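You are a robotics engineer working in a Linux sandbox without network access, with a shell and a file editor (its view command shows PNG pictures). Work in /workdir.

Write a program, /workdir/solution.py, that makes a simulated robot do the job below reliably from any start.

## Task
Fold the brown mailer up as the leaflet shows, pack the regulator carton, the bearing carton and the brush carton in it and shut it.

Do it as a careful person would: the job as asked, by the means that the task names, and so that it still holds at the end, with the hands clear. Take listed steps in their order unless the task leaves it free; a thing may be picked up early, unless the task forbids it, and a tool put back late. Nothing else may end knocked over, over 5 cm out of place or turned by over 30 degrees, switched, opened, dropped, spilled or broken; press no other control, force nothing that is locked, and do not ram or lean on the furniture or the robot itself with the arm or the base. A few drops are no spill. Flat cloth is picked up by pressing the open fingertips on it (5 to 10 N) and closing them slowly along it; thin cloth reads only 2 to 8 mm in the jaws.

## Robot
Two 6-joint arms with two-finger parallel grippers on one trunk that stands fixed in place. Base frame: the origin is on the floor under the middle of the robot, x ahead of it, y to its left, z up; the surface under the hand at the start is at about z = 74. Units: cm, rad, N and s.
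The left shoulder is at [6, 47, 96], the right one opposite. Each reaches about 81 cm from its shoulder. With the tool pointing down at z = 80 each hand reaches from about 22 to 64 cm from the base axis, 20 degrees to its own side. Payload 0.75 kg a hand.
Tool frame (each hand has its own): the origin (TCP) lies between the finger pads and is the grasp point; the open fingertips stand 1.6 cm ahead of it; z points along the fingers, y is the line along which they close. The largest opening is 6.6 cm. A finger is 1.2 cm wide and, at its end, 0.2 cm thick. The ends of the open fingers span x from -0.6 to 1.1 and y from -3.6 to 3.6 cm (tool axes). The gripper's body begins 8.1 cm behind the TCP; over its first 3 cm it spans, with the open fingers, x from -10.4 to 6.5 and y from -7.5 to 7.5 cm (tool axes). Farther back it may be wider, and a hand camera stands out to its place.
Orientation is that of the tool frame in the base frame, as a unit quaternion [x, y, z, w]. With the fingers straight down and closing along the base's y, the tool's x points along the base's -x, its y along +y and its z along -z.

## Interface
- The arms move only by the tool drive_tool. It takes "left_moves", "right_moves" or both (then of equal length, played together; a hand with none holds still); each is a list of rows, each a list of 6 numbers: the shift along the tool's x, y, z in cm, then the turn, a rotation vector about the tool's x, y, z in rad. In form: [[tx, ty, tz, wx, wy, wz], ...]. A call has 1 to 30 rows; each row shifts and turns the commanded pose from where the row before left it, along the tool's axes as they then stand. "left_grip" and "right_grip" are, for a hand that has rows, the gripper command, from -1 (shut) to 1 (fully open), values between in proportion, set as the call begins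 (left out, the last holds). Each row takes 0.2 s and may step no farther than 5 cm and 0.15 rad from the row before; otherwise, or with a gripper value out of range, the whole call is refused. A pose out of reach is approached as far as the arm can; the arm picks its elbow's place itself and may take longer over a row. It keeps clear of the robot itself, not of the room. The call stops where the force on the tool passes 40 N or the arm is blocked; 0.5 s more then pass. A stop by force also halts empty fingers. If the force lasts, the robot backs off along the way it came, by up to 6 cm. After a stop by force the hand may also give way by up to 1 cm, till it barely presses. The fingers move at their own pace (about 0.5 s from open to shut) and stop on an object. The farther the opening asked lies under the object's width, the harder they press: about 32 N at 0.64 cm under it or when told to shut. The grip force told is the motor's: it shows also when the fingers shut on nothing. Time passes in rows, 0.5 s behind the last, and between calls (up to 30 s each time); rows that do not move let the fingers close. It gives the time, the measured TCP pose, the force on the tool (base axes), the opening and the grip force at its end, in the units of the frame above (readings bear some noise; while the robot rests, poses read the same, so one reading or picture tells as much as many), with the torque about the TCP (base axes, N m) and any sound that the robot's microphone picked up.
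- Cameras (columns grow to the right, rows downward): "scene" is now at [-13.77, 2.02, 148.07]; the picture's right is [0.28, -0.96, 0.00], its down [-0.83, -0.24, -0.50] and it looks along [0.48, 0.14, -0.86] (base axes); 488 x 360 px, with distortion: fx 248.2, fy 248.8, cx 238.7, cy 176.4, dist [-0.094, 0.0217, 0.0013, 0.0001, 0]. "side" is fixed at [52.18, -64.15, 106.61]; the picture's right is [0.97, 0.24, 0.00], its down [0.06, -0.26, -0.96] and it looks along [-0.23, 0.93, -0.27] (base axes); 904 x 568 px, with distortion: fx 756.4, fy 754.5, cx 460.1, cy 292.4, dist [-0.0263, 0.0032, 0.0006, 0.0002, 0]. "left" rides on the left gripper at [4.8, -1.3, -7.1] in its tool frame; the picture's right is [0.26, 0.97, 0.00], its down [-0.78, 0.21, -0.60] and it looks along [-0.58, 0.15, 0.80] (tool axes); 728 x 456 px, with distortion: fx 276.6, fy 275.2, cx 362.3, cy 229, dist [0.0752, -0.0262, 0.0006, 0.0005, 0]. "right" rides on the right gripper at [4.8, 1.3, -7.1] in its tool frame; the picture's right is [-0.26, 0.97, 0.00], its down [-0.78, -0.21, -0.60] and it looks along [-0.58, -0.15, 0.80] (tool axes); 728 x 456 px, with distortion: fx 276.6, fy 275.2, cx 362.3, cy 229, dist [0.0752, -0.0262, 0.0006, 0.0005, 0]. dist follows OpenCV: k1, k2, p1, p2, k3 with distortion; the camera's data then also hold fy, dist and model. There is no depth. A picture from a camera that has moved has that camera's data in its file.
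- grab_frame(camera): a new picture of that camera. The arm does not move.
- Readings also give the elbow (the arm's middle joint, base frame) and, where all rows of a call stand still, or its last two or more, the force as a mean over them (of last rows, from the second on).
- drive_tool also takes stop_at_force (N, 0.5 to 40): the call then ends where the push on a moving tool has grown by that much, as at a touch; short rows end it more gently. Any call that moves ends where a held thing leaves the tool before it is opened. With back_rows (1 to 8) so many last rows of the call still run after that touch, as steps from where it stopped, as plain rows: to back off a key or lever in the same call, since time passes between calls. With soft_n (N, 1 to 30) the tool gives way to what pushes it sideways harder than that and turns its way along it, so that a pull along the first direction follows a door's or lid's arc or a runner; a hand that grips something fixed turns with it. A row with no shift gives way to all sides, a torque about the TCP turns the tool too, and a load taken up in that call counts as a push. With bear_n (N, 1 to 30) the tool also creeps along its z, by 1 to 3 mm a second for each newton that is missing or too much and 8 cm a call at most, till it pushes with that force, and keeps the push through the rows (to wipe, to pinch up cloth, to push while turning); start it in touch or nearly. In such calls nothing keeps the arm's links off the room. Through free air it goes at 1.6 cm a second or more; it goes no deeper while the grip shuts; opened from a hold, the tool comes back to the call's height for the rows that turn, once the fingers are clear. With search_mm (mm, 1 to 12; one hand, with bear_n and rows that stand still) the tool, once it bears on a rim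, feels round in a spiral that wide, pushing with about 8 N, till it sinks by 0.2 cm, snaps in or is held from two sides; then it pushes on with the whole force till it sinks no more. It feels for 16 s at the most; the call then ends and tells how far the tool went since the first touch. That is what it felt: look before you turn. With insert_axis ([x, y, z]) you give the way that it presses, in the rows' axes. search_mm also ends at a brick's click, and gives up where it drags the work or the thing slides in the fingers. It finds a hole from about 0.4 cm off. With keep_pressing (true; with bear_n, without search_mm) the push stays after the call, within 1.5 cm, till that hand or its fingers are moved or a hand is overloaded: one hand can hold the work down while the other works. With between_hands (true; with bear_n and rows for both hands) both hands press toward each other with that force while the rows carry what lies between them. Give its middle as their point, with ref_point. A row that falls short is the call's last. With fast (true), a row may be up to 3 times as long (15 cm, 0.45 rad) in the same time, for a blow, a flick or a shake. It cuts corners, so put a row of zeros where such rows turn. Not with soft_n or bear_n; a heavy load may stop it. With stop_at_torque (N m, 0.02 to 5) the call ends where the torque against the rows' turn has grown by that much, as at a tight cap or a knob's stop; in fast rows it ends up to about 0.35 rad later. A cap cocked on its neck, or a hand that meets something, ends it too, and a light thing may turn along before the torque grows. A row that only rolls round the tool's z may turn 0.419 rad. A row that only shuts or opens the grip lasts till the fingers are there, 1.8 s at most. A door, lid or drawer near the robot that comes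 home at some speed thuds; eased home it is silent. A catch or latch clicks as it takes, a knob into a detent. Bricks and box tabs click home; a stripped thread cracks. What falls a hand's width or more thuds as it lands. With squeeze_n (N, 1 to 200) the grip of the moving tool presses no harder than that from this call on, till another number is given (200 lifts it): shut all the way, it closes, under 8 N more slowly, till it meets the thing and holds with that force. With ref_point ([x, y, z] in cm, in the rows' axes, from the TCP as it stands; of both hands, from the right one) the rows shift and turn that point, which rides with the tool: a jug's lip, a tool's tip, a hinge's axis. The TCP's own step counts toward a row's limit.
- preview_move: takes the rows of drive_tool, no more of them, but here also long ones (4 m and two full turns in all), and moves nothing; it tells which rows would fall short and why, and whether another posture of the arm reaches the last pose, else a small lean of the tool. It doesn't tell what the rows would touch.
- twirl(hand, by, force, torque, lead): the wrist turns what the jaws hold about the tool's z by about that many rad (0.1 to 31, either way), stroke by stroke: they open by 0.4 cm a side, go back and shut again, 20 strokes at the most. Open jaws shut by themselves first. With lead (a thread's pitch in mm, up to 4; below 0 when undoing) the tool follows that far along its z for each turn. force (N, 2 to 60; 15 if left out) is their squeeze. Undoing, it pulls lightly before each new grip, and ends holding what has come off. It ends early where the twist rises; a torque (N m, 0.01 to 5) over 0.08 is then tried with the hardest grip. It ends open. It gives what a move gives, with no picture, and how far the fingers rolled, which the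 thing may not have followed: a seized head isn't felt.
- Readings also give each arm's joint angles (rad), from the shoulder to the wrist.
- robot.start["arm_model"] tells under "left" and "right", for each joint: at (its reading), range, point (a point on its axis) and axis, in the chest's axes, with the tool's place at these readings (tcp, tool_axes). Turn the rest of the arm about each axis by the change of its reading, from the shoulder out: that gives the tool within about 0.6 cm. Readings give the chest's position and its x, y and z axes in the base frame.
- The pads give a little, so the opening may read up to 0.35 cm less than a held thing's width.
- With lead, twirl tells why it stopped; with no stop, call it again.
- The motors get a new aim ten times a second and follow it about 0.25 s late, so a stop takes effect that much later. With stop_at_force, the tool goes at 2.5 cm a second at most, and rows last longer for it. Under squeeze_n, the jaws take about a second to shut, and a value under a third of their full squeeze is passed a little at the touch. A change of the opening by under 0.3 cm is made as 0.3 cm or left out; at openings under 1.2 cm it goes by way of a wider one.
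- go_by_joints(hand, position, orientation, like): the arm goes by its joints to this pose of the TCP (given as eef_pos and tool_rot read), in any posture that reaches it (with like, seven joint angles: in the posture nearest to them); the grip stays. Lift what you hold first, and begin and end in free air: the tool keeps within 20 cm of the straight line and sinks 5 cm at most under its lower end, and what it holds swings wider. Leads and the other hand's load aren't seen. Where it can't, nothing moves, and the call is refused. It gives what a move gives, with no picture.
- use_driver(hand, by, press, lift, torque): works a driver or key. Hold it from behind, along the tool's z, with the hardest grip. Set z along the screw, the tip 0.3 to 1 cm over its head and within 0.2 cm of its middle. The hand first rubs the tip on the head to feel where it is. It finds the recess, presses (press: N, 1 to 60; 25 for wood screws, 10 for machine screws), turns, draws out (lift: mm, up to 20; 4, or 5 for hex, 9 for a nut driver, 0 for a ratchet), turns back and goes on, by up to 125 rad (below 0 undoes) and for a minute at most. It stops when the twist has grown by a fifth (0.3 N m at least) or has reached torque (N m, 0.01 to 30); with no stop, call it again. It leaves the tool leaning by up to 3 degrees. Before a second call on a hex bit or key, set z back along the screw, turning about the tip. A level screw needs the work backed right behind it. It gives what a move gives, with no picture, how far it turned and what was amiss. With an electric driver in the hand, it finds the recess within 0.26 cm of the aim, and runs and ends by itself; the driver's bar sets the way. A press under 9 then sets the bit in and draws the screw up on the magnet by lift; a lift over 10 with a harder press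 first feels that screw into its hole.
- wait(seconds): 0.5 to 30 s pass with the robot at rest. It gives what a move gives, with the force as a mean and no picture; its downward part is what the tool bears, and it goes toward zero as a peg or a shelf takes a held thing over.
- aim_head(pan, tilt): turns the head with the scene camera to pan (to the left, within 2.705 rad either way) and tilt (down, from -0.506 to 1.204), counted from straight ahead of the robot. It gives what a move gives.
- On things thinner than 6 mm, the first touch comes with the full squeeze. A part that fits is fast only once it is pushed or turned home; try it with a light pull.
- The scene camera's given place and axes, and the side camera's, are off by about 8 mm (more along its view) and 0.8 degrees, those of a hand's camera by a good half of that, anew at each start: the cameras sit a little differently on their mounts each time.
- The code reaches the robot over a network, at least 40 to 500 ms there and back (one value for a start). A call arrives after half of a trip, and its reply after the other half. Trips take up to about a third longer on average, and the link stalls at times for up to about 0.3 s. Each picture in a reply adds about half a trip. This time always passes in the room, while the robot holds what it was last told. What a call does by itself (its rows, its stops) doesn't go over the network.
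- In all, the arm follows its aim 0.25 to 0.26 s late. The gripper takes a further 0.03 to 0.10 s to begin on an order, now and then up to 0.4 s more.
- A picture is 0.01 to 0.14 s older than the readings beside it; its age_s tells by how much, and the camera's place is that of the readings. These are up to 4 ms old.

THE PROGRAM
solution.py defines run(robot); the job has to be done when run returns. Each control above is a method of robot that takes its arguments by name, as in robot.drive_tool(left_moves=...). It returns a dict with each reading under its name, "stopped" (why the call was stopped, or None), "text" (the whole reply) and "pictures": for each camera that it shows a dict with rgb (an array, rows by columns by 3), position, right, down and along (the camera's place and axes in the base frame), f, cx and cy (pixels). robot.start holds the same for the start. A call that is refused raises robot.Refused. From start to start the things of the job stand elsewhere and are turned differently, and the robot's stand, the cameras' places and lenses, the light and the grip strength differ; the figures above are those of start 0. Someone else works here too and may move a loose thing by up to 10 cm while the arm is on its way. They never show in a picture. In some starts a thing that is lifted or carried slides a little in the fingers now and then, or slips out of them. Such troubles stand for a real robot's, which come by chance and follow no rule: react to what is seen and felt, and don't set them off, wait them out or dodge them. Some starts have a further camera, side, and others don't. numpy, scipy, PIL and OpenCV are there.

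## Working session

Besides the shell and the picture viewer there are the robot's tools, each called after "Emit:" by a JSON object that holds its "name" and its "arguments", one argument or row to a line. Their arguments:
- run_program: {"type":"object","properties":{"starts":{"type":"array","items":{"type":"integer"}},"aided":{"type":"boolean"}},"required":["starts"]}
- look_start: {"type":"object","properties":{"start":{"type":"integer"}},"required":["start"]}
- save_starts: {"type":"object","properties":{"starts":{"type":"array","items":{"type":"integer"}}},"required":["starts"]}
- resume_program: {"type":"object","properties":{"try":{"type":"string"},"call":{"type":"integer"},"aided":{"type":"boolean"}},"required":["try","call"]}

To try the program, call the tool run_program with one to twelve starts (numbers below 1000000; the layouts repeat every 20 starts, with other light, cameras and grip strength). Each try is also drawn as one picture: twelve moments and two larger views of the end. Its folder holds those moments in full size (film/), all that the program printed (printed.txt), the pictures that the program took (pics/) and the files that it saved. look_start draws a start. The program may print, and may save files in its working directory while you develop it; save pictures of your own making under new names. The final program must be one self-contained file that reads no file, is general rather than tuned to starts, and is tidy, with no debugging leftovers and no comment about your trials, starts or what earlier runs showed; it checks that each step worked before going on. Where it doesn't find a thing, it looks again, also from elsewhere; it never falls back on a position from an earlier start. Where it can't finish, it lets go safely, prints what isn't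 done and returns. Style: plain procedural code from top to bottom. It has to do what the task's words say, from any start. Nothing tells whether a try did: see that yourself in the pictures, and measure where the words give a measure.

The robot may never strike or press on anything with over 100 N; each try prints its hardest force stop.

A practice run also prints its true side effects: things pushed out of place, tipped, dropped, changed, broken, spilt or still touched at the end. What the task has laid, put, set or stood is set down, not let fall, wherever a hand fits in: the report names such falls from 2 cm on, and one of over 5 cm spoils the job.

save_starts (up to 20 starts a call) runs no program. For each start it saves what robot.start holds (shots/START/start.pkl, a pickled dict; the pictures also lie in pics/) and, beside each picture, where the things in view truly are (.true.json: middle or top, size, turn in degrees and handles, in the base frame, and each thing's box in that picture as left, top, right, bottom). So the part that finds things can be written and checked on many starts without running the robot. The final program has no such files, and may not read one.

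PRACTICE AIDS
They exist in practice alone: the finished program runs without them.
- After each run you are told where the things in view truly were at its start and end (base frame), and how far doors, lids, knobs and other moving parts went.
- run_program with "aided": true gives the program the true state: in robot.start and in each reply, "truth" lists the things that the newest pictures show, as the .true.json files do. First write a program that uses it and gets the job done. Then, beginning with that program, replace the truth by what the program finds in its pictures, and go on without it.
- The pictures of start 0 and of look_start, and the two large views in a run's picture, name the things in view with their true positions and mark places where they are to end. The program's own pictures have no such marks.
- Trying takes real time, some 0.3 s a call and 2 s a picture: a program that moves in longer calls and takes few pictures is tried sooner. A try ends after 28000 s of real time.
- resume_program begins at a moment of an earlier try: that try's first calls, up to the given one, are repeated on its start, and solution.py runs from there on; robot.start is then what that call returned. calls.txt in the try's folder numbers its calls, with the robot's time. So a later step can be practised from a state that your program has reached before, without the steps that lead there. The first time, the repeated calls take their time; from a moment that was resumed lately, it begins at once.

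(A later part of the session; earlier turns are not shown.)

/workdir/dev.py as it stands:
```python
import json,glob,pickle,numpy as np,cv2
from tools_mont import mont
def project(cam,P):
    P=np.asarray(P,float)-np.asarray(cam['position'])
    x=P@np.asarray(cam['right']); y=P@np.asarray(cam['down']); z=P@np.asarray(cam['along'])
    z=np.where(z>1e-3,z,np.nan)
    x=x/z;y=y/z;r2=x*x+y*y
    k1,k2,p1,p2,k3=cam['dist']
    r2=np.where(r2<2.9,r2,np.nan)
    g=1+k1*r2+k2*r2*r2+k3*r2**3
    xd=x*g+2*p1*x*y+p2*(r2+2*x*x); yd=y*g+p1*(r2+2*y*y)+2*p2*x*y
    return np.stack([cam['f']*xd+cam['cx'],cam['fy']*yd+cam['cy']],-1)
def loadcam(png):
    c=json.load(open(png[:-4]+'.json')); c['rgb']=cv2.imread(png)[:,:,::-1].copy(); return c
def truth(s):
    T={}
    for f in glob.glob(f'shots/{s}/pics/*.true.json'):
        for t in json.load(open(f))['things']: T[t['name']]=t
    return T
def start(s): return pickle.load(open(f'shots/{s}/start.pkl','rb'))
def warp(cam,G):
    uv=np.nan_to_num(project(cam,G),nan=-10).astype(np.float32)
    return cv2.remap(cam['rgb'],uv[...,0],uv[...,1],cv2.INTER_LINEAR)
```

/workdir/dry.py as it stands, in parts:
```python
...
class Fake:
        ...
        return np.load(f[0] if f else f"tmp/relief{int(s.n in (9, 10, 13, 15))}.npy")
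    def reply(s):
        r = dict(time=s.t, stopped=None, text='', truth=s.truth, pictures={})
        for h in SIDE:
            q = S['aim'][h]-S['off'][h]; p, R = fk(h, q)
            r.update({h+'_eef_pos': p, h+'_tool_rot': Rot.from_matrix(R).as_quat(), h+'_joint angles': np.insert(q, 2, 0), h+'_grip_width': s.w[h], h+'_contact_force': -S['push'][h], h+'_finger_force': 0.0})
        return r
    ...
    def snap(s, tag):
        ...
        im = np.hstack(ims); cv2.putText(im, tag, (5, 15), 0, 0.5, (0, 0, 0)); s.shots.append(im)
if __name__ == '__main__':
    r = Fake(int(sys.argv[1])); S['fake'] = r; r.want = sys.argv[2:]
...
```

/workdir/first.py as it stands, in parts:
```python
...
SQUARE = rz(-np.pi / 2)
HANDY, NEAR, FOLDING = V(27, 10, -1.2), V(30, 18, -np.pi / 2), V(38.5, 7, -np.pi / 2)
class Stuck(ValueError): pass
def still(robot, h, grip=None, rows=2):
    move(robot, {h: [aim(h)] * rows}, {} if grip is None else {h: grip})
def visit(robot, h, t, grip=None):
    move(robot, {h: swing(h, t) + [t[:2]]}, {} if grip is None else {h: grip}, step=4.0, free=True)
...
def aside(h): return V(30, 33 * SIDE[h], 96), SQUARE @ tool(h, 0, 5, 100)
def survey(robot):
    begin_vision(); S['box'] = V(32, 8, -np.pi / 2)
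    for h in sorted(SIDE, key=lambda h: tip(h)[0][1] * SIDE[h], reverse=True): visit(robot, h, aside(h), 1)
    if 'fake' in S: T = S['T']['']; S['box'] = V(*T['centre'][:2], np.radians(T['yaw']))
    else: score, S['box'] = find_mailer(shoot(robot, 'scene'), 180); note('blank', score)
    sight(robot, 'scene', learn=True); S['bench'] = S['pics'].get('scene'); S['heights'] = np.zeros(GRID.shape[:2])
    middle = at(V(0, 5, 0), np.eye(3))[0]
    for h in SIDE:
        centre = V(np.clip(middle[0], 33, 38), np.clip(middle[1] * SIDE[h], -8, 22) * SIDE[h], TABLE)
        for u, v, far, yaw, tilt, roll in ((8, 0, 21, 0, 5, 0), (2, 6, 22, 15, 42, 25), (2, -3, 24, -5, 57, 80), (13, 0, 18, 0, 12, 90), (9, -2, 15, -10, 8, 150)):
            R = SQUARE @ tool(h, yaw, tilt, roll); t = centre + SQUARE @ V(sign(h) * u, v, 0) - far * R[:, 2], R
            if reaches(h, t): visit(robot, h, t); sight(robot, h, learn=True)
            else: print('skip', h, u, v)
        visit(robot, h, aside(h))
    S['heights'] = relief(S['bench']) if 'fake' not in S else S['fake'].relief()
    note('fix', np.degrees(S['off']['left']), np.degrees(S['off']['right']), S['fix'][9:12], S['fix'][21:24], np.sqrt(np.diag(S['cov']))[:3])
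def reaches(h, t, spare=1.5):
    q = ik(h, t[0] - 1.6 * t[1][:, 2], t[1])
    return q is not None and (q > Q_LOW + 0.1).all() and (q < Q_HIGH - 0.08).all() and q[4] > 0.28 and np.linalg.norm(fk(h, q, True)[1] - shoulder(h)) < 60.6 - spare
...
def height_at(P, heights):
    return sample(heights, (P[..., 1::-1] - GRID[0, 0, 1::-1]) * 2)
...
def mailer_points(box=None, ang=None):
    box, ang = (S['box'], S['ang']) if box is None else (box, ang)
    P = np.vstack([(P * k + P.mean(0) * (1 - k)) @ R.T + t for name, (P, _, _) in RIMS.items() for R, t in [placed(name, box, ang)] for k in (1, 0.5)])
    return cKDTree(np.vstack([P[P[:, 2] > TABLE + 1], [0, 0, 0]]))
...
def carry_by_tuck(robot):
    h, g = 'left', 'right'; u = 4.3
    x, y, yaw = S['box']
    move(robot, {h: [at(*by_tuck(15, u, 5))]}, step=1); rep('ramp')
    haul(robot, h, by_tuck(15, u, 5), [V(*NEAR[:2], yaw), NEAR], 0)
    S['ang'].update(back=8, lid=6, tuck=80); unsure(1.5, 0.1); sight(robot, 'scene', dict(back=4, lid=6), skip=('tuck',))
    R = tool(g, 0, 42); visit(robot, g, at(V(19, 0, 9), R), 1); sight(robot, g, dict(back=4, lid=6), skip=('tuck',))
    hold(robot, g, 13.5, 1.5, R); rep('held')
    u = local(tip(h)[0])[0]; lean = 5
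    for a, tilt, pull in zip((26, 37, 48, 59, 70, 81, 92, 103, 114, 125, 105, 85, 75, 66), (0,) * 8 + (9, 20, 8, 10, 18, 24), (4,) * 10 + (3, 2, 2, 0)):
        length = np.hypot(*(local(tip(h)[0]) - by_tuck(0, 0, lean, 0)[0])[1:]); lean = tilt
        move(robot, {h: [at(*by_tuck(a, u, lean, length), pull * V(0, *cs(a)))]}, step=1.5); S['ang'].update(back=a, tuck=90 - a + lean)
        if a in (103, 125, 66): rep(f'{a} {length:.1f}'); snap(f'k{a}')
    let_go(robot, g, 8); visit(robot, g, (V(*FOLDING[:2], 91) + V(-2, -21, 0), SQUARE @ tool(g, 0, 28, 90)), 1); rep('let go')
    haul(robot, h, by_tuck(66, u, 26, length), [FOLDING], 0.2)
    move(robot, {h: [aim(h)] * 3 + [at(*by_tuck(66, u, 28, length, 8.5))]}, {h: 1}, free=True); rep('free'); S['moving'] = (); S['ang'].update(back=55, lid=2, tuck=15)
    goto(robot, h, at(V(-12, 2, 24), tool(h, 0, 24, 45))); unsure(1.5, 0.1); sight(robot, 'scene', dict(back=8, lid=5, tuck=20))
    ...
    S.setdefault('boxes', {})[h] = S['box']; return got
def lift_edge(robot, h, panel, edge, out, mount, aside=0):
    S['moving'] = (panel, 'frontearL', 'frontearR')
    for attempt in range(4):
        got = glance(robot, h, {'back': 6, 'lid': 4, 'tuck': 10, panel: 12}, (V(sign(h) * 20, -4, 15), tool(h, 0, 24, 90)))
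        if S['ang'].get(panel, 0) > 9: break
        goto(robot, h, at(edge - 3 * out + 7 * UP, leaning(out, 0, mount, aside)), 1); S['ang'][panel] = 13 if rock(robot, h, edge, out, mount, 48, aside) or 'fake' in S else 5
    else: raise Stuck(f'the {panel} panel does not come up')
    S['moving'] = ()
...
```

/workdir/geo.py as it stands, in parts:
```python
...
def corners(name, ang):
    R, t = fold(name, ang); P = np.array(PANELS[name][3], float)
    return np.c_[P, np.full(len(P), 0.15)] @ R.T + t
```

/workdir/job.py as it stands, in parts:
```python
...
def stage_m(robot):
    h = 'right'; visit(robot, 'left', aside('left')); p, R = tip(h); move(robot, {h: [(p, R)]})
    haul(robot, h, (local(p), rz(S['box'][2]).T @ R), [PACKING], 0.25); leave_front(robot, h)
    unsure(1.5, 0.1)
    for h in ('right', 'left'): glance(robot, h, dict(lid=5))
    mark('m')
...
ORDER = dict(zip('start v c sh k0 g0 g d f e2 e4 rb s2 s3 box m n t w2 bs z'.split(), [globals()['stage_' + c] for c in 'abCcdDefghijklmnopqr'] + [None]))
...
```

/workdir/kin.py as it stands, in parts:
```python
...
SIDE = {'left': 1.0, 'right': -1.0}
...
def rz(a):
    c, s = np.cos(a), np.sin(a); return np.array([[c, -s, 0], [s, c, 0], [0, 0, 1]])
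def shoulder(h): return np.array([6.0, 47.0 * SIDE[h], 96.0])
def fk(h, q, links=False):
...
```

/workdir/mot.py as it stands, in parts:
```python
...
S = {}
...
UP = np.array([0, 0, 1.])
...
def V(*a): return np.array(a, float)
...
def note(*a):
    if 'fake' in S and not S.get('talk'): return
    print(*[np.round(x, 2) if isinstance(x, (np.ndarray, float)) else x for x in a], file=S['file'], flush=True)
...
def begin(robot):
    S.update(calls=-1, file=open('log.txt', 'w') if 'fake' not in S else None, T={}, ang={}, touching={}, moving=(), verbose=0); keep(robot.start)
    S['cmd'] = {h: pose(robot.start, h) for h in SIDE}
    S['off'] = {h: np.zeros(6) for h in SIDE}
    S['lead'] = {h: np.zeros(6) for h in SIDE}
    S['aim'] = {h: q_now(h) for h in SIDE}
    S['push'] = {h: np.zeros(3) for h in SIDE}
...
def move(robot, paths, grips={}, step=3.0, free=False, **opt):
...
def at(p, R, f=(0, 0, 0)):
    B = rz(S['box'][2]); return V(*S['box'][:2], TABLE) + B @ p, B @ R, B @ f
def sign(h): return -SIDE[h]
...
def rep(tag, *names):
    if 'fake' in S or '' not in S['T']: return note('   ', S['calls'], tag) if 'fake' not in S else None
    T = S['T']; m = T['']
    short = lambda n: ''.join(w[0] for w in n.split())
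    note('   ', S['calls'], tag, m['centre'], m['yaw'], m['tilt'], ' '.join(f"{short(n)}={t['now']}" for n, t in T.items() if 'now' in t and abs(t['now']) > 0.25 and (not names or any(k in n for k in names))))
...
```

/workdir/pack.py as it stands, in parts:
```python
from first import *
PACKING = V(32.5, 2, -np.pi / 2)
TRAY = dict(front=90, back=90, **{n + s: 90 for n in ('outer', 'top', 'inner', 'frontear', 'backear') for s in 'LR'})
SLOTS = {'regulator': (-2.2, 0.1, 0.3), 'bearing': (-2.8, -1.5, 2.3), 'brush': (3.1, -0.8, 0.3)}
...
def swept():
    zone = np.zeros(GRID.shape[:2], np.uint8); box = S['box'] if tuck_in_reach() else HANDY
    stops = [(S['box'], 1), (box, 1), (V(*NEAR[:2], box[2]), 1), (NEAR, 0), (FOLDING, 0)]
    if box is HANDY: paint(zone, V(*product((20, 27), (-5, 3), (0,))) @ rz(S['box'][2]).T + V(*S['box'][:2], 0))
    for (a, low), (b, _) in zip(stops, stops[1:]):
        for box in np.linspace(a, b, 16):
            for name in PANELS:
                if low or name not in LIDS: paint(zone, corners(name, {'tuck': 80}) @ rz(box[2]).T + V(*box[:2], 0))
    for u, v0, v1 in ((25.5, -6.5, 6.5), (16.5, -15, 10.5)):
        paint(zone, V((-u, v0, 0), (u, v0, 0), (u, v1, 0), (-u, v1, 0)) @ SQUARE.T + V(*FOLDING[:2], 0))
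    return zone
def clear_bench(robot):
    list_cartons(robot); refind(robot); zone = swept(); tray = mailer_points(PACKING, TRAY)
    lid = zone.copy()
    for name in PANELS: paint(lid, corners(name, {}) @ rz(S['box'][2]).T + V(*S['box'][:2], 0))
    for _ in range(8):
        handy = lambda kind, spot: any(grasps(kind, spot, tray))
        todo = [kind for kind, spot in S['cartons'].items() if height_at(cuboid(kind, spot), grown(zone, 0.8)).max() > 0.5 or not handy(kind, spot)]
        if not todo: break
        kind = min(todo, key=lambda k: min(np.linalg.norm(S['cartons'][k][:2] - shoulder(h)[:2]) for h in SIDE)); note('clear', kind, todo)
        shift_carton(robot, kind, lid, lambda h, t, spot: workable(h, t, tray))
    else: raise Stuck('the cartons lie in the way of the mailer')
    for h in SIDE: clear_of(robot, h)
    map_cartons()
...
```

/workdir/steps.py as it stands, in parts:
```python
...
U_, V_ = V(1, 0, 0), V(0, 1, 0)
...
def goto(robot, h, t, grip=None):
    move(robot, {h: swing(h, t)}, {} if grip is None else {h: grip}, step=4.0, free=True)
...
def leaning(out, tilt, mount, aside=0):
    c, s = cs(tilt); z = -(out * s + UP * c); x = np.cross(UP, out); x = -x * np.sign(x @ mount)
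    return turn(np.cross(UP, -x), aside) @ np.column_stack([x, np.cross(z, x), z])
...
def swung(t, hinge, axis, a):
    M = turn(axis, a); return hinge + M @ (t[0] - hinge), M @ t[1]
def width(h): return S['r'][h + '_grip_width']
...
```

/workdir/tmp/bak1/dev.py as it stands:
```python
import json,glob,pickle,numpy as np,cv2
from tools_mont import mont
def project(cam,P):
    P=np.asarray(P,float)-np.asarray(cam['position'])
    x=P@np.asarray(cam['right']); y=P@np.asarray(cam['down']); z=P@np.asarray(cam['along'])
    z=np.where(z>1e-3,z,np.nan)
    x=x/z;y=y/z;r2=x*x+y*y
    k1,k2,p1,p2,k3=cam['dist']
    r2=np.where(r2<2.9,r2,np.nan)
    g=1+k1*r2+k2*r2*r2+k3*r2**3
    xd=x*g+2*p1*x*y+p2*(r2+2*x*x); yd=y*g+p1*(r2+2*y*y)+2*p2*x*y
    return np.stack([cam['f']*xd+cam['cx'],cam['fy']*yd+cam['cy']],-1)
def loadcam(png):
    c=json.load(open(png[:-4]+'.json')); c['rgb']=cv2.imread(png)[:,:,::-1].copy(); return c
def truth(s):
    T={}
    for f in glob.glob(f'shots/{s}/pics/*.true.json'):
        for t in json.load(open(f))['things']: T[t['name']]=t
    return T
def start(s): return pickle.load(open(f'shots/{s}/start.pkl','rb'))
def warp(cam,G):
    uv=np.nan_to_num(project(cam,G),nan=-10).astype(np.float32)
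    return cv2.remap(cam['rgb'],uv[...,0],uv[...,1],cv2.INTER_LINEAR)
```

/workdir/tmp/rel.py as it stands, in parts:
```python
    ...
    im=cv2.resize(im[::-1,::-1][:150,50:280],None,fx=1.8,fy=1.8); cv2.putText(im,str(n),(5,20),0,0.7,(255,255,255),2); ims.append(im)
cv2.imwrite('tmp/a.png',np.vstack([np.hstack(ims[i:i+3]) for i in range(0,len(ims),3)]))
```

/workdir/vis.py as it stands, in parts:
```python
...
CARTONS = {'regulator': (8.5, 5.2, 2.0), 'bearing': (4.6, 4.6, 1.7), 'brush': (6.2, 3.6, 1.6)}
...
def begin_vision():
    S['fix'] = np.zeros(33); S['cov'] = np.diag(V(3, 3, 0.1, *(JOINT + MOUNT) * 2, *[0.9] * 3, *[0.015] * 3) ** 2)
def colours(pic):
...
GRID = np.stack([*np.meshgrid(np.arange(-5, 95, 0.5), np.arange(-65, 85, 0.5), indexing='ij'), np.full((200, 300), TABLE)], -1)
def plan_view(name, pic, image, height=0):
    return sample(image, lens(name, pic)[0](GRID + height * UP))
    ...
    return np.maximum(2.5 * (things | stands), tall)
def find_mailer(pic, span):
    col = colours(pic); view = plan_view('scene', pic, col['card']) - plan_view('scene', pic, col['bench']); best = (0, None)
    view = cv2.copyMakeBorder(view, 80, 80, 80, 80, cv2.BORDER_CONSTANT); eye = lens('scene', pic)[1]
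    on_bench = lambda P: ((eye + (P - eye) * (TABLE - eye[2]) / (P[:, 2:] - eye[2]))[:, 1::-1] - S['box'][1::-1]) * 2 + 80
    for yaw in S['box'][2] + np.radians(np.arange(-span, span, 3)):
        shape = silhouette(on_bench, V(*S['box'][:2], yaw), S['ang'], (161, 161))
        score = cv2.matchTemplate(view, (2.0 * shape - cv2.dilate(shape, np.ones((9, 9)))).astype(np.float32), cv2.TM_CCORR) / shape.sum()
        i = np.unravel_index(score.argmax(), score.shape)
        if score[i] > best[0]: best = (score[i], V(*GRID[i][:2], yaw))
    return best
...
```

Emit:
{"name": "run_program", "arguments": {
  "starts": [0,4],
  "aided": true
}}

```text
start 0: the program ran to its end; ended at 1102 s after 578 calls; force stops 1, the hardest at 47 N; side effects: none; picture: runs/059_start0/film.png
truly, at the start (base frame, cm): brown mailer middle [28.9, 13.6, 74.1], turned -48.0 degrees; regulator carton middle [49.3, -6.3, 75.0], turned 87.0 degrees; brown mailer inside top [29.2, 13.8, 74.3], turned -48.0 degrees; bearing carton middle [58.9, 16.7, 74.8], turned 136.0 degrees; brush carton middle [57.7, 5.0, 74.8], turned -144.0 degrees; brown mailer right front ear middle [29.6, -0.6, 74.1], turned to -0.0 degrees (shut 90.0, open 0.0); brown mailer right inner wall middle [42.2, -1.1, 74.1], turned to 0.0 degrees (shut 90.0, open 0.0); brown mailer right wall top middle [39.7, 1.6, 74.1], turned to 0.0 degrees (shut 90.0, open 0.0); brown mailer right outer wall middle [37.2, 4.4, 74.1], turned to -0.0 degrees (shut 90.0, open 0.0); brown mailer left lid wing middle [35.5, 33.3, 74.1], turned to 0.0 degrees (shut 90.0, open 0.0); brown mailer left back ear middle [28.2, 27.8, 74.1], turned to 0.0 degrees (shut 90.0, open 0.0); brown mailer lid middle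 [42.4, 25.6, 74.1], turned to -0.0 degrees (shut 90.0, open 0.0); brown mailer back wall middle [35.7, 19.7, 74.1], turned to -0.0 degrees (shut 90.0, open 0.0); brown mailer front wall middle [22.2, 7.5, 74.1], turned to 0.0 degrees (shut 90.0, open 0.0); brown mailer tuck flap middle [48.7, 31.4, 74.1], turned to -0.0 degrees (shut 90.0, open 0.0); brown mailer left outer wall middle [20.7, 22.7, 74.1], turned to -0.0 degrees (shut 90.0, open 0.0)
truly, at the end (base frame, cm): brown mailer middle [32.9, 1.8, 74.1], turned -91.0 degrees; regulator carton middle [32.8, 5.2, 75.3], turned 177.0 degrees; brown mailer inside top [33.3, 1.8, 74.3], turned -91.0 degrees; bearing carton middle [31.2, 6.2, 77.1], turned -3.0 degrees; brush carton middle [31.9, -0.5, 75.1], turned -4.0 degrees; brown mailer right wall top middle [32.8, -6.7, 81.1], turned to 80.0 degrees (shut 90.0, open 0.0); brown mailer left wall top middle [33.1, 10.3, 81.1], turned to 79.6 degrees (shut 90.0, open 0.0); brown mailer right outer wall middle [32.8, -7.1, 77.6], turned to 89.7 degrees (shut 90.0, open 0.0); brown mailer right front ear middle [29.6, -6.7, 77.5], turned to 89.5 degrees (shut 90.0, open 0.0); brown mailer left outer wall middle [33.1, 10.6, 77.6], turned to 89.7 degrees (shut 90.0, open 0.0); brown mailer right lid wing middle [32.9, -5.9, 78.3], turned to 89.2 degrees (shut 90.0, open 0.0); brown mailer right inner wall middle [32.8, -6.3, 77.8], turned to 99.3 degrees (shut 90.0, open 0.0); brown mailer left front ear middle [29.9, 10.4, 77.5], turned to 89.5 degrees (shut 90.0, open 0.0); brown mailer left lid wing middle [33.3, 9.5, 78.3], turned to 89.2 degrees (shut 90.0, open 0.0); brown mailer left inner wall middle [33.1, 9.9, 77.8], turned to 99.7 degrees (shut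 90.0, open 0.0); brown mailer right back ear middle [35.8, -6.8, 77.4], turned to 89.5 degrees (shut 90.0, open 0.0)
truly, parts that move: brown mailer right front ear turns from 90 (shut) to 0 (open) degrees: -0 at the start, -21.2 to 152.1 on the way, 89.5 at the end; brown mailer right inner wall turns from 90 (shut) to 0 (open) degrees: 0 at the start, 0 to 111.5 on the way, 99.3 at the end; brown mailer right wall top turns from 90 (shut) to 0 (open) degrees: 0 at the start, -3.5 to 96.3 on the way, 80 at the end; brown mailer right outer wall turns from 90 (shut) to 0 (open) degrees: -0 at the start, -0.2 to 90.4 on the way, 89.7 at the end; brown mailer left lid wing turns from 90 (shut) to 0 (open) degrees: 0 at the start, -15.9 to 171.4 on the way, 89.2 at the end; brown mailer left back ear turns from 90 (shut) to 0 (open) degrees: 0 at the start, -50.7 to 170.4 on the way, 89.5 at the end; brown mailer lid turns from 90 (shut) to 0 (open) degrees: -0 at the start, -0.9 to 91.5 on the way, 91.5 at the end; brown mailer back wall turns from 90 (shut) to 0 (open) degrees: -0 at the start, -0.1 to 155.6 on the way, 90.3 at the end

start 4: the program ran to its end; ended at 340 s after 141 calls; force stops 0; side effects: mailer right inner is still touched; picture: runs/059_start4/film.png
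truly, at the start (base frame, cm): brown mailer middle [34.0, 11.1, 74.1], turned -37.0 degrees; regulator carton middle [57.8, -4.1, 75.0], turned 32.0 degrees; brown mailer inside top [34.3, 11.4, 74.3], turned -37.0 degrees; bearing carton middle [66.3, 16.4, 74.8], turned 69.0 degrees; brush carton middle [62.5, 7.0, 74.8], turned 99.0 degrees; brown mailer right front ear middle [37.5, -2.7, 74.1], turned to -0.0 degrees (shut 90.0, open 0.0); brown mailer front wall middle [28.6, 3.8, 74.1], turned to -0.0 degrees (shut 90.0, open 0.0); brown mailer right outer wall middle [43.9, 3.7, 74.1], turned to -0.0 degrees (shut 90.0, open 0.0); brown mailer right wall top middle [46.9, 1.4, 74.1], turned to 0.0 degrees (shut 90.0, open 0.0); brown mailer right inner wall middle [49.9, -0.8, 74.1], turned to 0.0 degrees (shut 90.0, open 0.0); brown mailer back wall middle [39.5, 18.4, 74.1], turned to -0.0 degrees (shut 90.0, open 0.0); brown mailer left back ear middle [30.5, 24.8, 74.1], turned to 0.0 degrees (shut 90.0, open 0.0); brown mailer lid middle [44.8, 25.5, 74.1], turned to -0.0 degrees (shut 90.0, open 0.0); brown mailer left lid wing middle [36.6, 31.6, 74.1], turned to 0.0 degrees (shut 90.0, open 0.0); brown mailer left outer wall middle [24.2, 18.4, 74.1], turned to -0.0 degrees (shut 90.0, open 0.0); brown mailer right back ear middle [48.2, 11.7, 74.1], turned to 0.0 degrees (shut 90.0, open 0.0)
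truly, at the end (base frame, cm): brown mailer middle [43.0, 6.5, 74.5], turned -110.0 degrees; regulator carton middle [57.8, -4.1, 75.0], turned 32.0 degrees; brown mailer inside top [43.4, 6.3, 74.7], turned -110.0 degrees; bearing carton middle [66.3, 16.4, 74.8], turned 69.0 degrees; brush carton middle [62.5, 7.0, 74.8], turned 99.0 degrees; brown mailer right inner wall middle [36.3, -12.1, 73.1], turned to -4.8 degrees (shut 90.0, open 0.0); brown mailer right wall top middle [37.5, -8.6, 73.9], turned to -5.1 degrees (shut 90.0, open 0.0); brown mailer right outer wall middle [38.8, -5.1, 74.3], turned to -4.5 degrees (shut 90.0, open 0.0); brown mailer right front ear middle [30.8, -0.8, 74.3], turned to 0.6 degrees (shut 90.0, open 0.0); brown mailer right back ear middle [46.4, -6.5, 77.4], turned to 0.6 degrees (shut 90.0, open 0.0); brown mailer right lid wing middle [52.0, -7.7, 84.4], turned to 0.2 degrees (shut 90.0, open 0.0); brown mailer front wall middle [34.5, 9.6, 74.2], turned to 1.2 degrees (shut 90.0, open 0.0); brown mailer back wall middle [50.3, 3.8, 77.4], turned to 49.6 degrees (shut 90.0, open 0.0); brown mailer left lid wing middle [59.0, 11.5, 84.4], turned to 0.1 degrees (shut 90.0, open 0.0); brown mailer left front ear middle [38.3, 19.9, 74.2], turned to 0.6 degrees (shut 90.0, open 0.0); brown mailer left outer wall middle [47.2, 18.0, 74.5], turned to 0.0 degrees (shut 90.0, open 0.0)
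truly, parts that move: brown mailer right front ear turns from 90 (shut) to 0 (open) degrees: -0 at the start, -0 to 0.8 on the way, 0.6 at the end; brown mailer front wall turns from 90 (shut) to 0 (open) degrees: -0 at the start, -0 to 2.1 on the way, 1.2 at the end; brown mailer right outer wall turns from 90 (shut) to 0 (open) degrees: -0 at the start, -7.3 to 0.9 on the way, -4.5 at the end; brown mailer right wall top turns from 90 (shut) to 0 (open) degrees: 0 at the start, -5.4 to 1.3 on the way, -5.1 at the end; brown mailer right inner wall turns from 90 (shut) to 0 (open) degrees: 0 at the start, -4.9 to 0.5 on the way, -4.8 at the end; brown mailer back wall turns from 90 (shut) to 0 (open) degrees: -0 at the start, -0.1 to 120.3 on the way, 49.6 at the end; brown mailer left back ear turns from 90 (shut) to 0 (open) degrees: 0 at the start, 0 to 0 on the way, -0 at the end; brown mailer lid turns from 90 (shut) to 0 (open) degrees: -0 at the start, -0.6 to 11.8 on the way, -0.5 at the end
```

```bash
cd /workdir; for s in 0 4; do echo == $s; grep -E "MARK|FAILED|rejected|refind" runs/059_start$s/log.txt | awk '/MARK/{printf "%s:%s ",$2,$3; next}{print}'; echo; done
```

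```text
== 0
v:26    refind 0.96 [ 29.   13.5 -48. ]
c:113 sh:113 k0:144 g0:172 g:213 d:234 f:253 e2:270 e4:294 rb:309 s2:331 s3:356 box:380 m:389 n:500 t:513 w2:543 bs:556 z:578 
== 4
v:26    refind 1.06 [ 33.5   11.   -36.54]
c:37 sh:37 k0:70 g0:99 FAILED [('stage_D', 19), ('lift_edges', 143), ('lift_edge', 139), ('rock', 231), ('move', 69), ('solve', 56)] ValueError('right cannot reach [ 34.7 -11.2  76.1] [-0.03 -0.73 -0.69] [ 1.05157656  1.27294741  0.57610938 -0.37871863  2.02068178  1.2531429 ]')
```

```bash
cd /workdir; python lg.py 059_start4 "v:z" | cut -c1-170
```

```text
MARK v 26 t 69.9
 view 12 scene regulator [57.29 -4.18 212.38] 0.78 true ([57.8, -4.1, 75.0], 32.0)
 view 13 scene bearing [65.56 16.35 -20.21] 0.25 true ([66.3, 16.4, 74.8], 69.0)
 view 14 scene brush [61.43 6.88 92.6] 0.07 true ([62.5, 7.0, 74.8], 99.0)
 refind 1.06 [33.5 11. -36.54]
 view 15 scene n193/1.0 wrong=0.0 [33.58 11.03 -36.52] err [-0.42 -0.07 0.48]
MARK c 37 t 79.8
MARK sh 37 t 79.8
steady 15 14 -3 0 90
 view 16 left n66/1.0 wrong=0.0 tuck=0.3 [33.68 11.08 -36.43] err [-0.32 -0.02 0.57]
 49 squeezed [-0.04 -0.21 0.16] w 5.19 12.0 @34.0,11.1,74.2 -37/0 
50 l aim [-2.04 25.68 2.9] err [-0.87 -0.97 -1.62] F [-2. 1. 1.] w 0.0
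 50 48 [-0.87 -0.97 -1.62] w 0.0 13.8 
 51 set 
 view 17 left n73/1.0 wrong=0.0 tuck=-0.5 [33.75 11.15 -36.82] err [-0.35 0.05 0.18]
 59 squeezed [0.05 -0.06 0.14] w 5.63 14.0 
 60 48 [0.03 -0.06 -0.09] w 5.59 13.1 tf=48
 61 set tf=19
 view 18 left n73/1.0 wrong=0.0 tuck=19.6 [33.79 11.14 -36.97] err [-0.31 0.04 0.03]
67 l aim [4.3 23.53 3.56] err [-0.36 1.4 -0.25] F [7. 6. -2.] w 6.6
 67 scooped l=4 tf=34
 68 pinch 0.27 [4.1 23.9 3.8] tf=84
MARK k0 70 t 164.7
 71 ramp @34.1,11.0,74.7 -37/3 bw=3
 73 carried @29.9,17.2,74.6 -89/3 
 view 19 scene n154/1.0 wrong=0.0 [29.88 17.24 -88.09] err [-0.02 0.04 0.91]
 view 20 right n91/0.9 wrong=2.4 back=9.3 lid=5.2 [29.83 17.26 -88.27] err [-0.07 0.06 0.73]
 79 held @30.0,17.3,74.1 -89/0 bw=8 l=7 tf=78
 87 103 18.4 bw=97 tf=-12
 89 125 18.5 bw=120 tf=-15
 93 66 18.3 bw=62 l=3 tf=48
 95 let go @29.9,17.2,74.2 -88/0 
 96 carried @38.7,7.4,74.3 -91/1 tf=50
 97 free bw=55 tf=12
 view 21 scene n219/1.0 wrong=0.1 tuck=11.4 [38.37 7.35 -90.51] err [-0.33 -0.05 0.49]
MARK g0 99 t 229.3
 view 22 right n150/1.0 wrong=1.4 back=53.7 innerR=2.3 [38.33 7.47 -90.73] err [-0.37 0.07 0.27]
 108 squeezed [0.22 -0.29 -0.66] w 0.0 5.4 @38.4,6.6,75.5 -91/8 
109 r aim [19.57 -1.52 2.09] err [-0.46 -0.9 -1.59] F [6. -3. 2.] w 0.0
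 109 48 [-0.46 -0.9 -1.59] w 0.0 5.9 @38.6,6.9,74.2 -92/0 bw=50
 110 set 
 view 23 right n165/1.0 wrong=0.9 back=47.6 innerR=1.4 [38.26 7.11 -92.37] err [-0.44 0.01 -0.37]
119 r aim [20.68 -1.23 -0.06] err [0.6 -0.65 -1.] F [0. -1. 1.] w 0.0
 119 squeezed [0.69 -0.4 -0.95] w 0.0 11.0 @38.5,6.3,75.2 -93/7 rwt=-4 riw=-4 l=-1
120 r aim [20.04 -1.63 1.79] err [-0.16 -1.11 -1.77] F [6. -3. 2.] w 0.0
 120 48 [-0.16 -1.11 -1.77] w 0.0 10.1 @38.7,6.3,74.2 -95/1 
 121 set @41.4,6.8,74.1 -104/0 
 view 24 right n162/1.0 wrong=0.3 back=46.7 [40.77 6.9 -103.79] err [-0.63 0.1 0.21]
130 r aim [2.06e+01 -1.27e+00 -2.00e-02] err [0.68 -0.42 -1.05] F [0. 0. 2.] w 0.0
 130 squeezed [0.62 -0.36 -0.95] w 0.0 10.3 @41.3,6.4,74.5 -105/3 row=-4
131 r aim [19.97 -1.59 1.8] err [-0.02 -0.83 -1.65] F [7. -2. 2.] w 0.0
 131 48 [-0.02 -0.83 -1.65] w 0.0 10.7 @41.6,6.4,74.2 -106/0 row=-1
 132 set @43.1,7.0,74.1 -109/0 
 view 25 right n161/1.0 wrong=1.6 back=46.5 [42.52 7.01 -109.13] err [-0.58 0.01 -0.13]
 141 squeezed [0.44 -0.17 -0.69] w 0.0 6.0 @43.0,6.5,74.5 -110/2 row=-4
FAILED [(stage_D, 19), (lift_edges, 143), (lift_edge, 139), (rock, 231), (move, 69), (solve, 56)] ValueError(right cannot reach [34.7 -11.2 76.1] [-0.03 -0.73 -0.69] [1.0
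```

View /workdir/runs/059_start4/film.png

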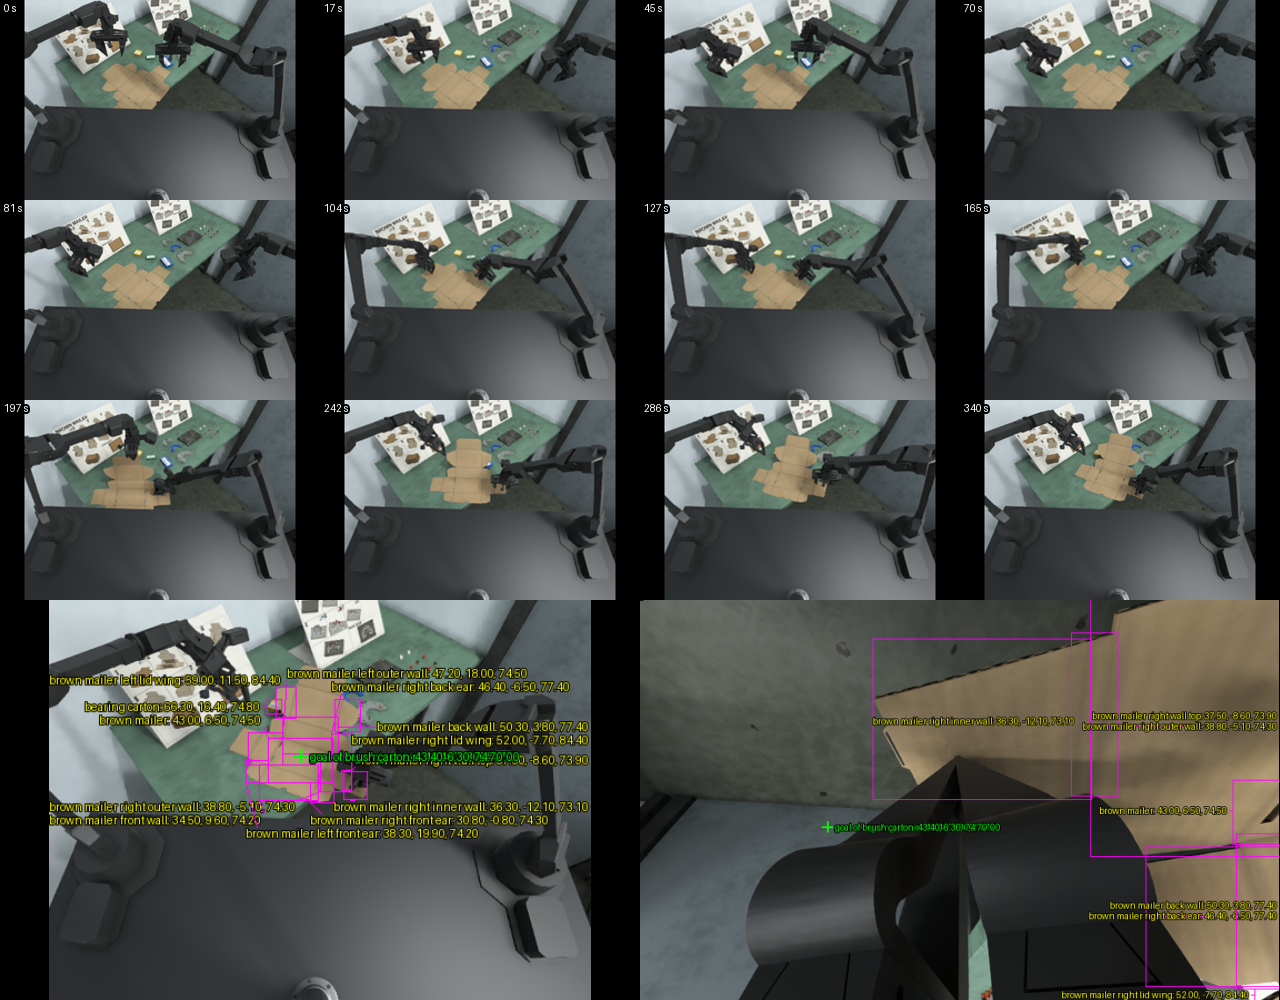

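```bash
cd /workdir && cat > tmp/bench.py <<'E'
import sys; sys.path.insert(0,'/workdir')
from pack import *
from dev import start, truth
begin_vision(); ims=[]
for n in range(20):
    pic={**start(n)['pictures']['scene'],'q':None}; col=colours(pic)
    B=(plan_view('scene',pic,col['bench']|col['card'])>0.5).astype(np.uint8)
    B=cv2.morphologyEx(B,cv2.MORPH_OPEN,np.ones((5,5)))
    k,lab,st,_=cv2.connectedComponentsWithStats(B); M=(lab==1+st[1:,4].argmax())
    P=GRID[M][:,:2]
    im=np.dstack([plan_view('scene',pic,pic['rgb'][...,c]) for c in (2,1,0)]).astype(np.uint8)
    hull=cv2.convexHull(np.argwhere(M)[:,::-1].astype(np.int32)); cv2.polylines(im,[hull],True,(0,255,255))
    ang=dict(back=60)
    for name in PANELS:
        if name in LIDS: continue
        Q=corners(name,ang)@SQUARE.T+V(*FOLDING[:2],0); cv2.polylines(im,[((Q[:,1::-1]-GRID[0,0,1::-1])*2).round().astype(np.int32)],True,(0,0,255))
    H=cv2.approxPolyDP(hull,2,True)[:,0]; W=H[:,::-1]/2+GRID[0,0,:2]; out=[]
    for a,b in zip(W,np.roll(W,-1,0)):
        d=b-a; L=np.linalg.norm(d); nrm=V(d[1],-d[0])/L; dist=nrm@(FOLDING[:2]-a)
        if L>20 and abs(dist)<30: out.append(f"n={np.degrees(np.arctan2(*(nrm*np.sign(dist))[::-1])):.0f} d={abs(dist):.1f}")
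    print(n,*out,sep=' | ')
    im=cv2.resize(im[::-1,::-1][20:170,60:240],None,fx=1.4,fy=1.4); cv2.putText(im,str(n),(5,20),0,0.7,(255,255,255),2); ims.append(im)
cv2.imwrite('tmp/a.png',np.vstack([np.hstack(ims[i:i+5]) for i in range(0,len(ims),5)]))
E
python tmp/bench.py
```

```text
0 | n=45 d=19.4 | n=1 d=15.6
1 | n=44 d=18.7 | n=0 d=14.1
2 | n=45 d=11.7 | n=1 d=16.5
3 | n=45 d=19.1 | n=-0 d=15.5
4 | n=47 d=13.4 | n=-0 d=16.5
5 | n=44 d=15.6 | n=-1 d=16.4
6 | n=45 d=14.8 | n=-0 d=15.5
7 | n=44 d=14.3 | n=-0 d=16.0
8 | n=44 d=20.2 | n=-0 d=17.5
9 | n=1 d=15.7 | n=-89 d=18.8
10 | n=-91 d=23.4 | n=2 d=16.9 | n=-6 d=15.3
11 | n=36 d=19.0 | n=-0 d=15.5
12 | n=45 d=17.7 | n=-0 d=17.5
13 | n=-1 d=16.2 | n=-90 d=21.5
14 | n=75 d=25.7 | n=-1 d=14.9
15 | n=-91 d=21.8 | n=-0 d=16.6
16 | n=45 d=19.5 | n=-0 d=15.0
17 | n=43 d=16.8 | n=-0 d=16.5
18 | n=126 d=26.5 | n=44 d=14.6 | n=1 d=16.5
19 | n=45 d=17.7 | n=2 d=13.3 | n=-45 d=26.2
```

View /workdir/tmp/a.png

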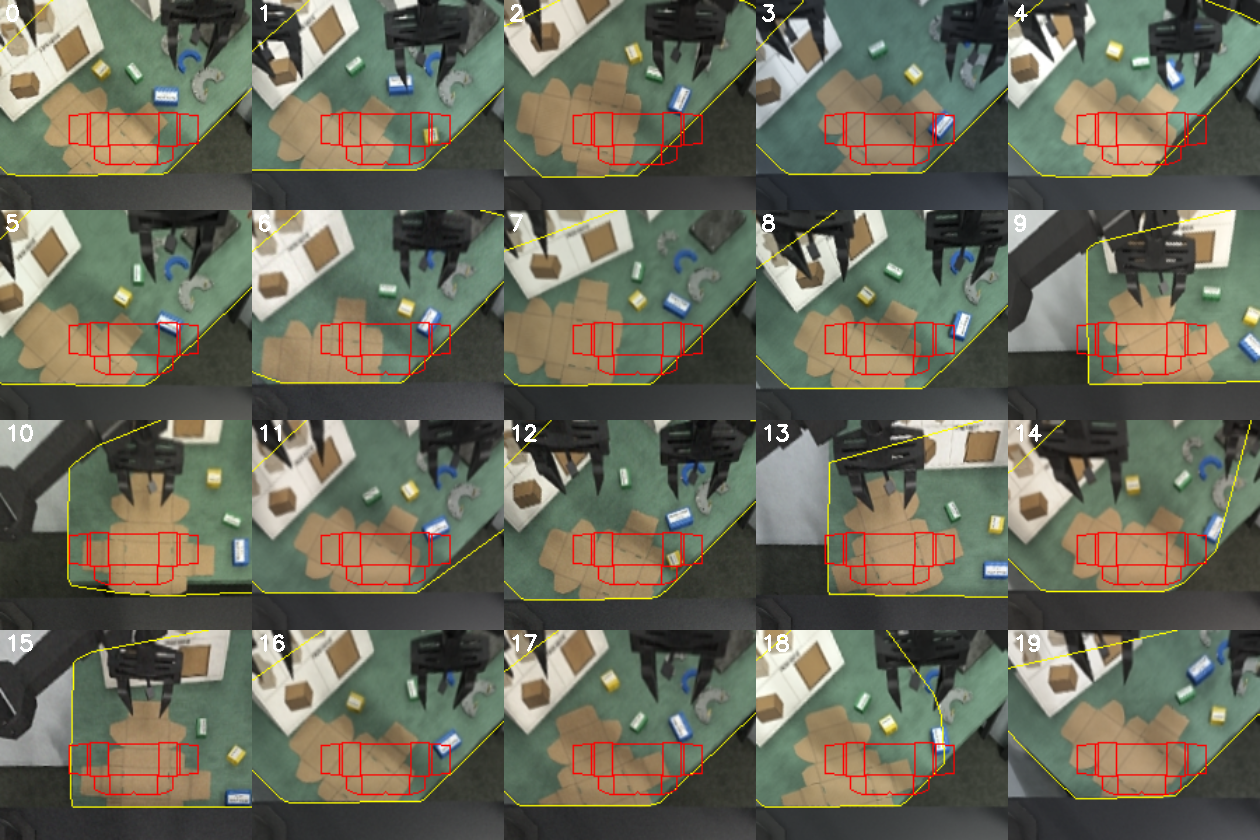

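```bash
cd /workdir && cat > tmp/feas.py <<'E'
import sys; sys.path.insert(0,'/workdir')
import dry, job, traceback
from job import *
class Quick(dry.Fake):
    def drive_tool(s, **a):
        for h in SIDE:
            if h+'_grip' in a: s.w[h] = 3.3*(a[h+'_grip']+1)
        st=[f.name for f in traceback.extract_stack()][::-1]; st=[n for n in st[st.index('move')+1:] if n not in('goto','visit','feel','descend','<lambda>','<genexpr>','track')][0]
        for h,rows in S['rows'].items():
            for q in rows:
                e,w,p,R=fk(h,q,True); P=HULL@R.T+p+1.6*R[:,2]
                for k,v in (('reach',60.6-np.linalg.norm(w-shoulder(h))),('q5',abs(q[4])*5),('beam',np.hypot(np.maximum(P[:,0]-17.7,0),np.maximum(P[:,2]-83.3,0)).min()),('q2',(1.221-q[1])*20)):
                    if v<s.m.get(k,(9,))[0]: s.m[k]=(v,h[0]+':'+st)
        return s.reply()
    def check(s,tag): pass
def trial(box,first,last):
    r=Quick(0); r.m={}; r.want=[]; S.clear(); S['fake']=r; begin(r); begin_vision(); S['box']=box; S['heights']=np.zeros(GRID.shape[:2]); S['relief']=S['heights']; S['cartons']={}
    for h in SIDE: visit(r,h,aside(h))
    S['ang']=dict(back=55,lid=2,tuck=15) if first=='g0' else dict(TRAY,lid=0,tuck=12); r.m={}
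    keys=list(ORDER)
    try:
        for k in keys[keys.index(first):keys.index(last)]: ORDER[k](r)
    except ValueError as e:
        return 'X '+str(e)[0]+':'+[f.name for f in traceback.extract_tb(e.__traceback__) if f.name not in('goto','visit','feel','descend','move','solve','swing','track')][-1]
    return ' '.join(f'{k}={v[0]:.1f}({v[1]})' for k,v in r.m.items() if v[0]<{'reach':1.2,'q5':1.15,'beam':1.3,'q2':0.8}[k]) or 'ok'
if __name__=='__main__':
    first,last=sys.argv[1:3]
    for yaw in eval(sys.argv[3]):
        for x in eval(sys.argv[4]):
            for y in eval(sys.argv[5]): print(yaw,x,y,trial(V(x,y,np.radians(yaw)),first,last),flush=True)
E
(python tmp/feas.py g0 box "(-90,)" "(37,38.5,40,42)" "(3,7,10,13,16)" > tmp/f1.txt &  python tmp/feas.py g0 box "(-82,-74)" "(38.5,40,42)" "(7,10,13)" > tmp/f2.txt; wait); cat tmp/f1.txt tmp/f2.txt
```

```text
-90 37 3 beam=0.4(r:push_ear)
-90 37 7 beam=0.4(r:push_ear)
-90 37 10 X l:push_ear
-90 37 13 X r:rock
-90 37 16 X r:rock
-90 38.5 3 beam=1.2(r:push_ear)
-90 38.5 7 beam=1.2(r:push_ear)
-90 38.5 10 X r:rock
-90 38.5 13 X r:rock
-90 38.5 16 X r:rock
-90 40 3 ok
-90 40 7 ok
-90 40 10 X r:rock
-90 40 13 X r:rock
-90 40 16 X r:rock
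-90 42 3 X l:rock
-90 42 7 q2=0.1(r:right_back) reach=1.2(l:overfold_back)
-90 42 10 X r:rock
-90 42 13 X r:rock
-90 42 16 X r:rock
-82 38.5 7 X l:fold_front
-82 38.5 10 X l:fold_front
-82 38.5 13 X r:rock
-82 40 7 X l:fold_front
-82 40 10 X r:rock
-82 40 13 X r:rock
-82 42 7 X r:push_ear
-82 42 10 X r:rock
-82 42 13 X r:rock
-74 38.5 7 X l:fold_front
-74 38.5 10 X l:fold_front
-74 38.5 13 X r:rock
-74 40 7 X l:fold_front
-74 40 10 X r:rock
-74 40 13 X r:rock
-74 42 7 X l:fold_front
-74 42 10 X r:rock
-74 42 13 X r:rock
```

```bash
cd /workdir && python - <<'E'
v=open('vis.py').read()
v=v.replace("def find_mailer(","""def bench_map(pic):
    col = colours(pic); top = cv2.morphologyEx((plan_view('scene', pic, col['bench'] | col['card']) > 0.5).astype(np.uint8), cv2.MORPH_OPEN, np.ones((5, 5)))
    _, labels, stats, _ = cv2.connectedComponentsWithStats(top); bench = np.zeros_like(top)
    cv2.fillConvexPoly(bench, cv2.convexHull(np.argwhere(labels == 1 + stats[1:, 4].argmax())[:, ::-1].astype(np.int32)), 1)
    return (cv2.distanceTransform(bench, cv2.DIST_L2, 5) - cv2.distanceTransform(1 - bench, cv2.DIST_L2, 5)) / 2
def find_mailer(""")
open('vis.py','w').write(v)
f=open('first.py').read()
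f=f.replace("    note('fix',","    S['inland'] = bench_map(S['bench']) if 'fake' not in S else S['fake'].inland(); choose_places()\n    note('fix',")
f=f.replace("def reaches(","""def inland(p, box=None):
    box = S['box'] if box is None else box
    return height_at((rz(box[2]) @ V(*p, 0) + box)[None], S['inland'])[0]
def choose_places():
    for name, first, last, point, margin in (('folding', FOLDING, FOLDING + V(1.5, 3, 0), (14.8, 0), 4.5), ('packing', PACKING, PACKING + V(3.5, 4, 0), (8.5, -1), 3)):
        S[name] = next((box for box in np.linspace(first, last, 9) if inland(point, box) > margin), last); note(name, S[name], float(inland(point, S[name])))
def reaches(""")
f=f.replace("HANDY, NEAR, FOLDING = V(27, 10, -1.2), V(30, 18, -np.pi / 2), V(38.5, 7, -np.pi / 2)","HANDY, NEAR, FOLDING, PACKING = V(27, 10, -1.2), V(30, 18, -np.pi / 2), V(38.5, 7, -np.pi / 2), V(32.5, 2, -np.pi / 2)")
f=f.replace("V(*FOLDING[:2], 91)","V(*S['folding'][:2], 91)").replace("length), [FOLDING], 0.2)","length), [S['folding']], 0.2)")
f=f.replace("""        goto(robot, h, at(edge - 3 * out + 7 * UP, leaning(out, 0, mount, aside)), 1); S['ang'][panel]""","""        if panel != 'front' and inland((sign(h) * 21.6, -3.5)) < -1.6: S['ang'][panel] = 15 if bend_overhang(robot, h) else 5; continue
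        goto(robot, h, at(edge - 3 * out + 7 * UP, leaning(out, 0, mount, aside)), 1); S['ang'][panel]""")
f=f.replace("def lift_edge(","""def bend_overhang(robot, h):
    s = sign(h); hinge = V(s * 16.4, -3.5, 0.15); along = lambda a, r: at(*swung((hinge + s * r * U_, leaning(s * U_, 90, V_)), hinge, -s * V_, a))
    R = leaning(s * U_, 62, V_); spot = lambda u, z: at(V(s * u, -3.5, z), R)
    goto(robot, h, spot(25.5, 9), 1); move(robot, {h: [spot(24.5, 3)]}, free=True); move(robot, {h: [spot(24, 1.2), spot(20.4, 1.2)]}, step=1); rep('under'); snap('o0')
    move(robot, {h: [along(28, 4.4)]}, step=0.5); still(robot, h, -1, 5); rep(f'pinch {width(h)}'); taken = 'fake' in S or width(h) > 0.05
    move(robot, {h: [along(a, 4.4) for a in (35, 42, 50)]}); rep('bent')
    move(robot, {h: [along(40, 4.4)] * 3 + [along(40, 10)]}, {h: 1}, free=True); rep('set'); return taken
def lift_edge(""")
open('first.py','w').write(f)
p=open('pack.py').read()
p=p.replace("PACKING = V(32.5, 2, -np.pi / 2)\n","").replace("(FOLDING, 0)]","(S['folding'], 0)]").replace("V(*FOLDING[:2], 0)","V(*S['folding'][:2], 0)").replace("mailer_points(PACKING, TRAY)","mailer_points(S['packing'], TRAY)")
open('pack.py','w').write(p)
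j=open('job.py').read().replace("[PACKING]","[S['packing']]"); open('job.py','w').write(j)
d=open('dry.py').read()
d=d.replace("    def reply(s):","""    def inland(s):
        from vis import bench_map
        return bench_map({**s.start['pictures']['scene'], 'q': None})
    def reply(s):""",1)
open('dry.py','w').write(d)
t=open('tmp/feas.py').read()
t=t.replace("S['cartons']={}","S['cartons']={}; S['inland']=np.full(GRID.shape[:2],9.)*np.sign(GRID[...,1]-float(__import__('os').environ.get('EDGE',-99)))")
t=t.replace("def trial(","""def only_put(robot):
    for h in SIDE:
        for kind in CARTONS:
            u, v, z = SLOTS[kind]; R = leaning(U_, 0, -V_); v -= {'regulator':1.6,'bearing':0,'brush':0.7}[kind]
            for t in (at(V(sign(h) * 19, -3, 4.6), R), at(V(sign(h) * 16, -3, 9), R), at(V(u, v, 9), R), at(V(u, v, z+0.6), R)): goto(robot,h,t)
        visit(robot,h,aside(h))
ORDER['m']=only_put
def trial(""")
open('tmp/feas.py','w').write(t)
E
(EDGE=0 python tmp/feas.py g0 box "(-90,)" "(38.5,40,41)" "(7,8.5,10,11.5,13)" > tmp/f1.txt &  python tmp/feas.py m z "(-90,)" "(32.5,34,36,38)" "(0,2,4,6,8)" > tmp/f2.txt; wait); cat tmp/f1.txt tmp/f2.txt
```

```text
-90 38.5 7 beam=1.2(r:push_ear)
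-90 38.5 8.5 beam=1.2(r:push_ear)
-90 38.5 10 beam=1.2(l:push_ear)
-90 38.5 11.5 X l:roll_side
-90 38.5 13 X r:right_back
-90 40 7 ok
-90 40 8.5 ok
-90 40 10 X l:roll_side
-90 40 11.5 X r:right_back
-90 40 13 X r:right_back
-90 41 7 ok
-90 41 8.5 q2=0.4(r:right_back)
-90 41 10 X r:right_back
-90 41 11.5 X r:right_back
-90 41 13 X r:right_back
-90 32.5 0 beam=0.9(r:dip_lid)
-90 32.5 2 beam=0.9(r:dip_lid)
-90 32.5 4 beam=0.9(r:dip_lid) reach=0.7(r:only_put)
-90 32.5 6 X r:only_put
-90 32.5 8 X r:only_put
-90 34 0 ok
-90 34 2 ok
-90 34 4 X r:only_put
-90 34 6 X r:only_put
-90 34 8 X r:only_put
-90 36 0 ok
-90 36 2 reach=0.9(r:only_put)
-90 36 4 X r:only_put
-90 36 6 X r:only_put
-90 36 8 X r:only_put
-90 38 0 ok
-90 38 2 X r:only_put
-90 38 4 X r:only_put
-90 38 6 X r:only_put
-90 38 8 X r:only_put
```

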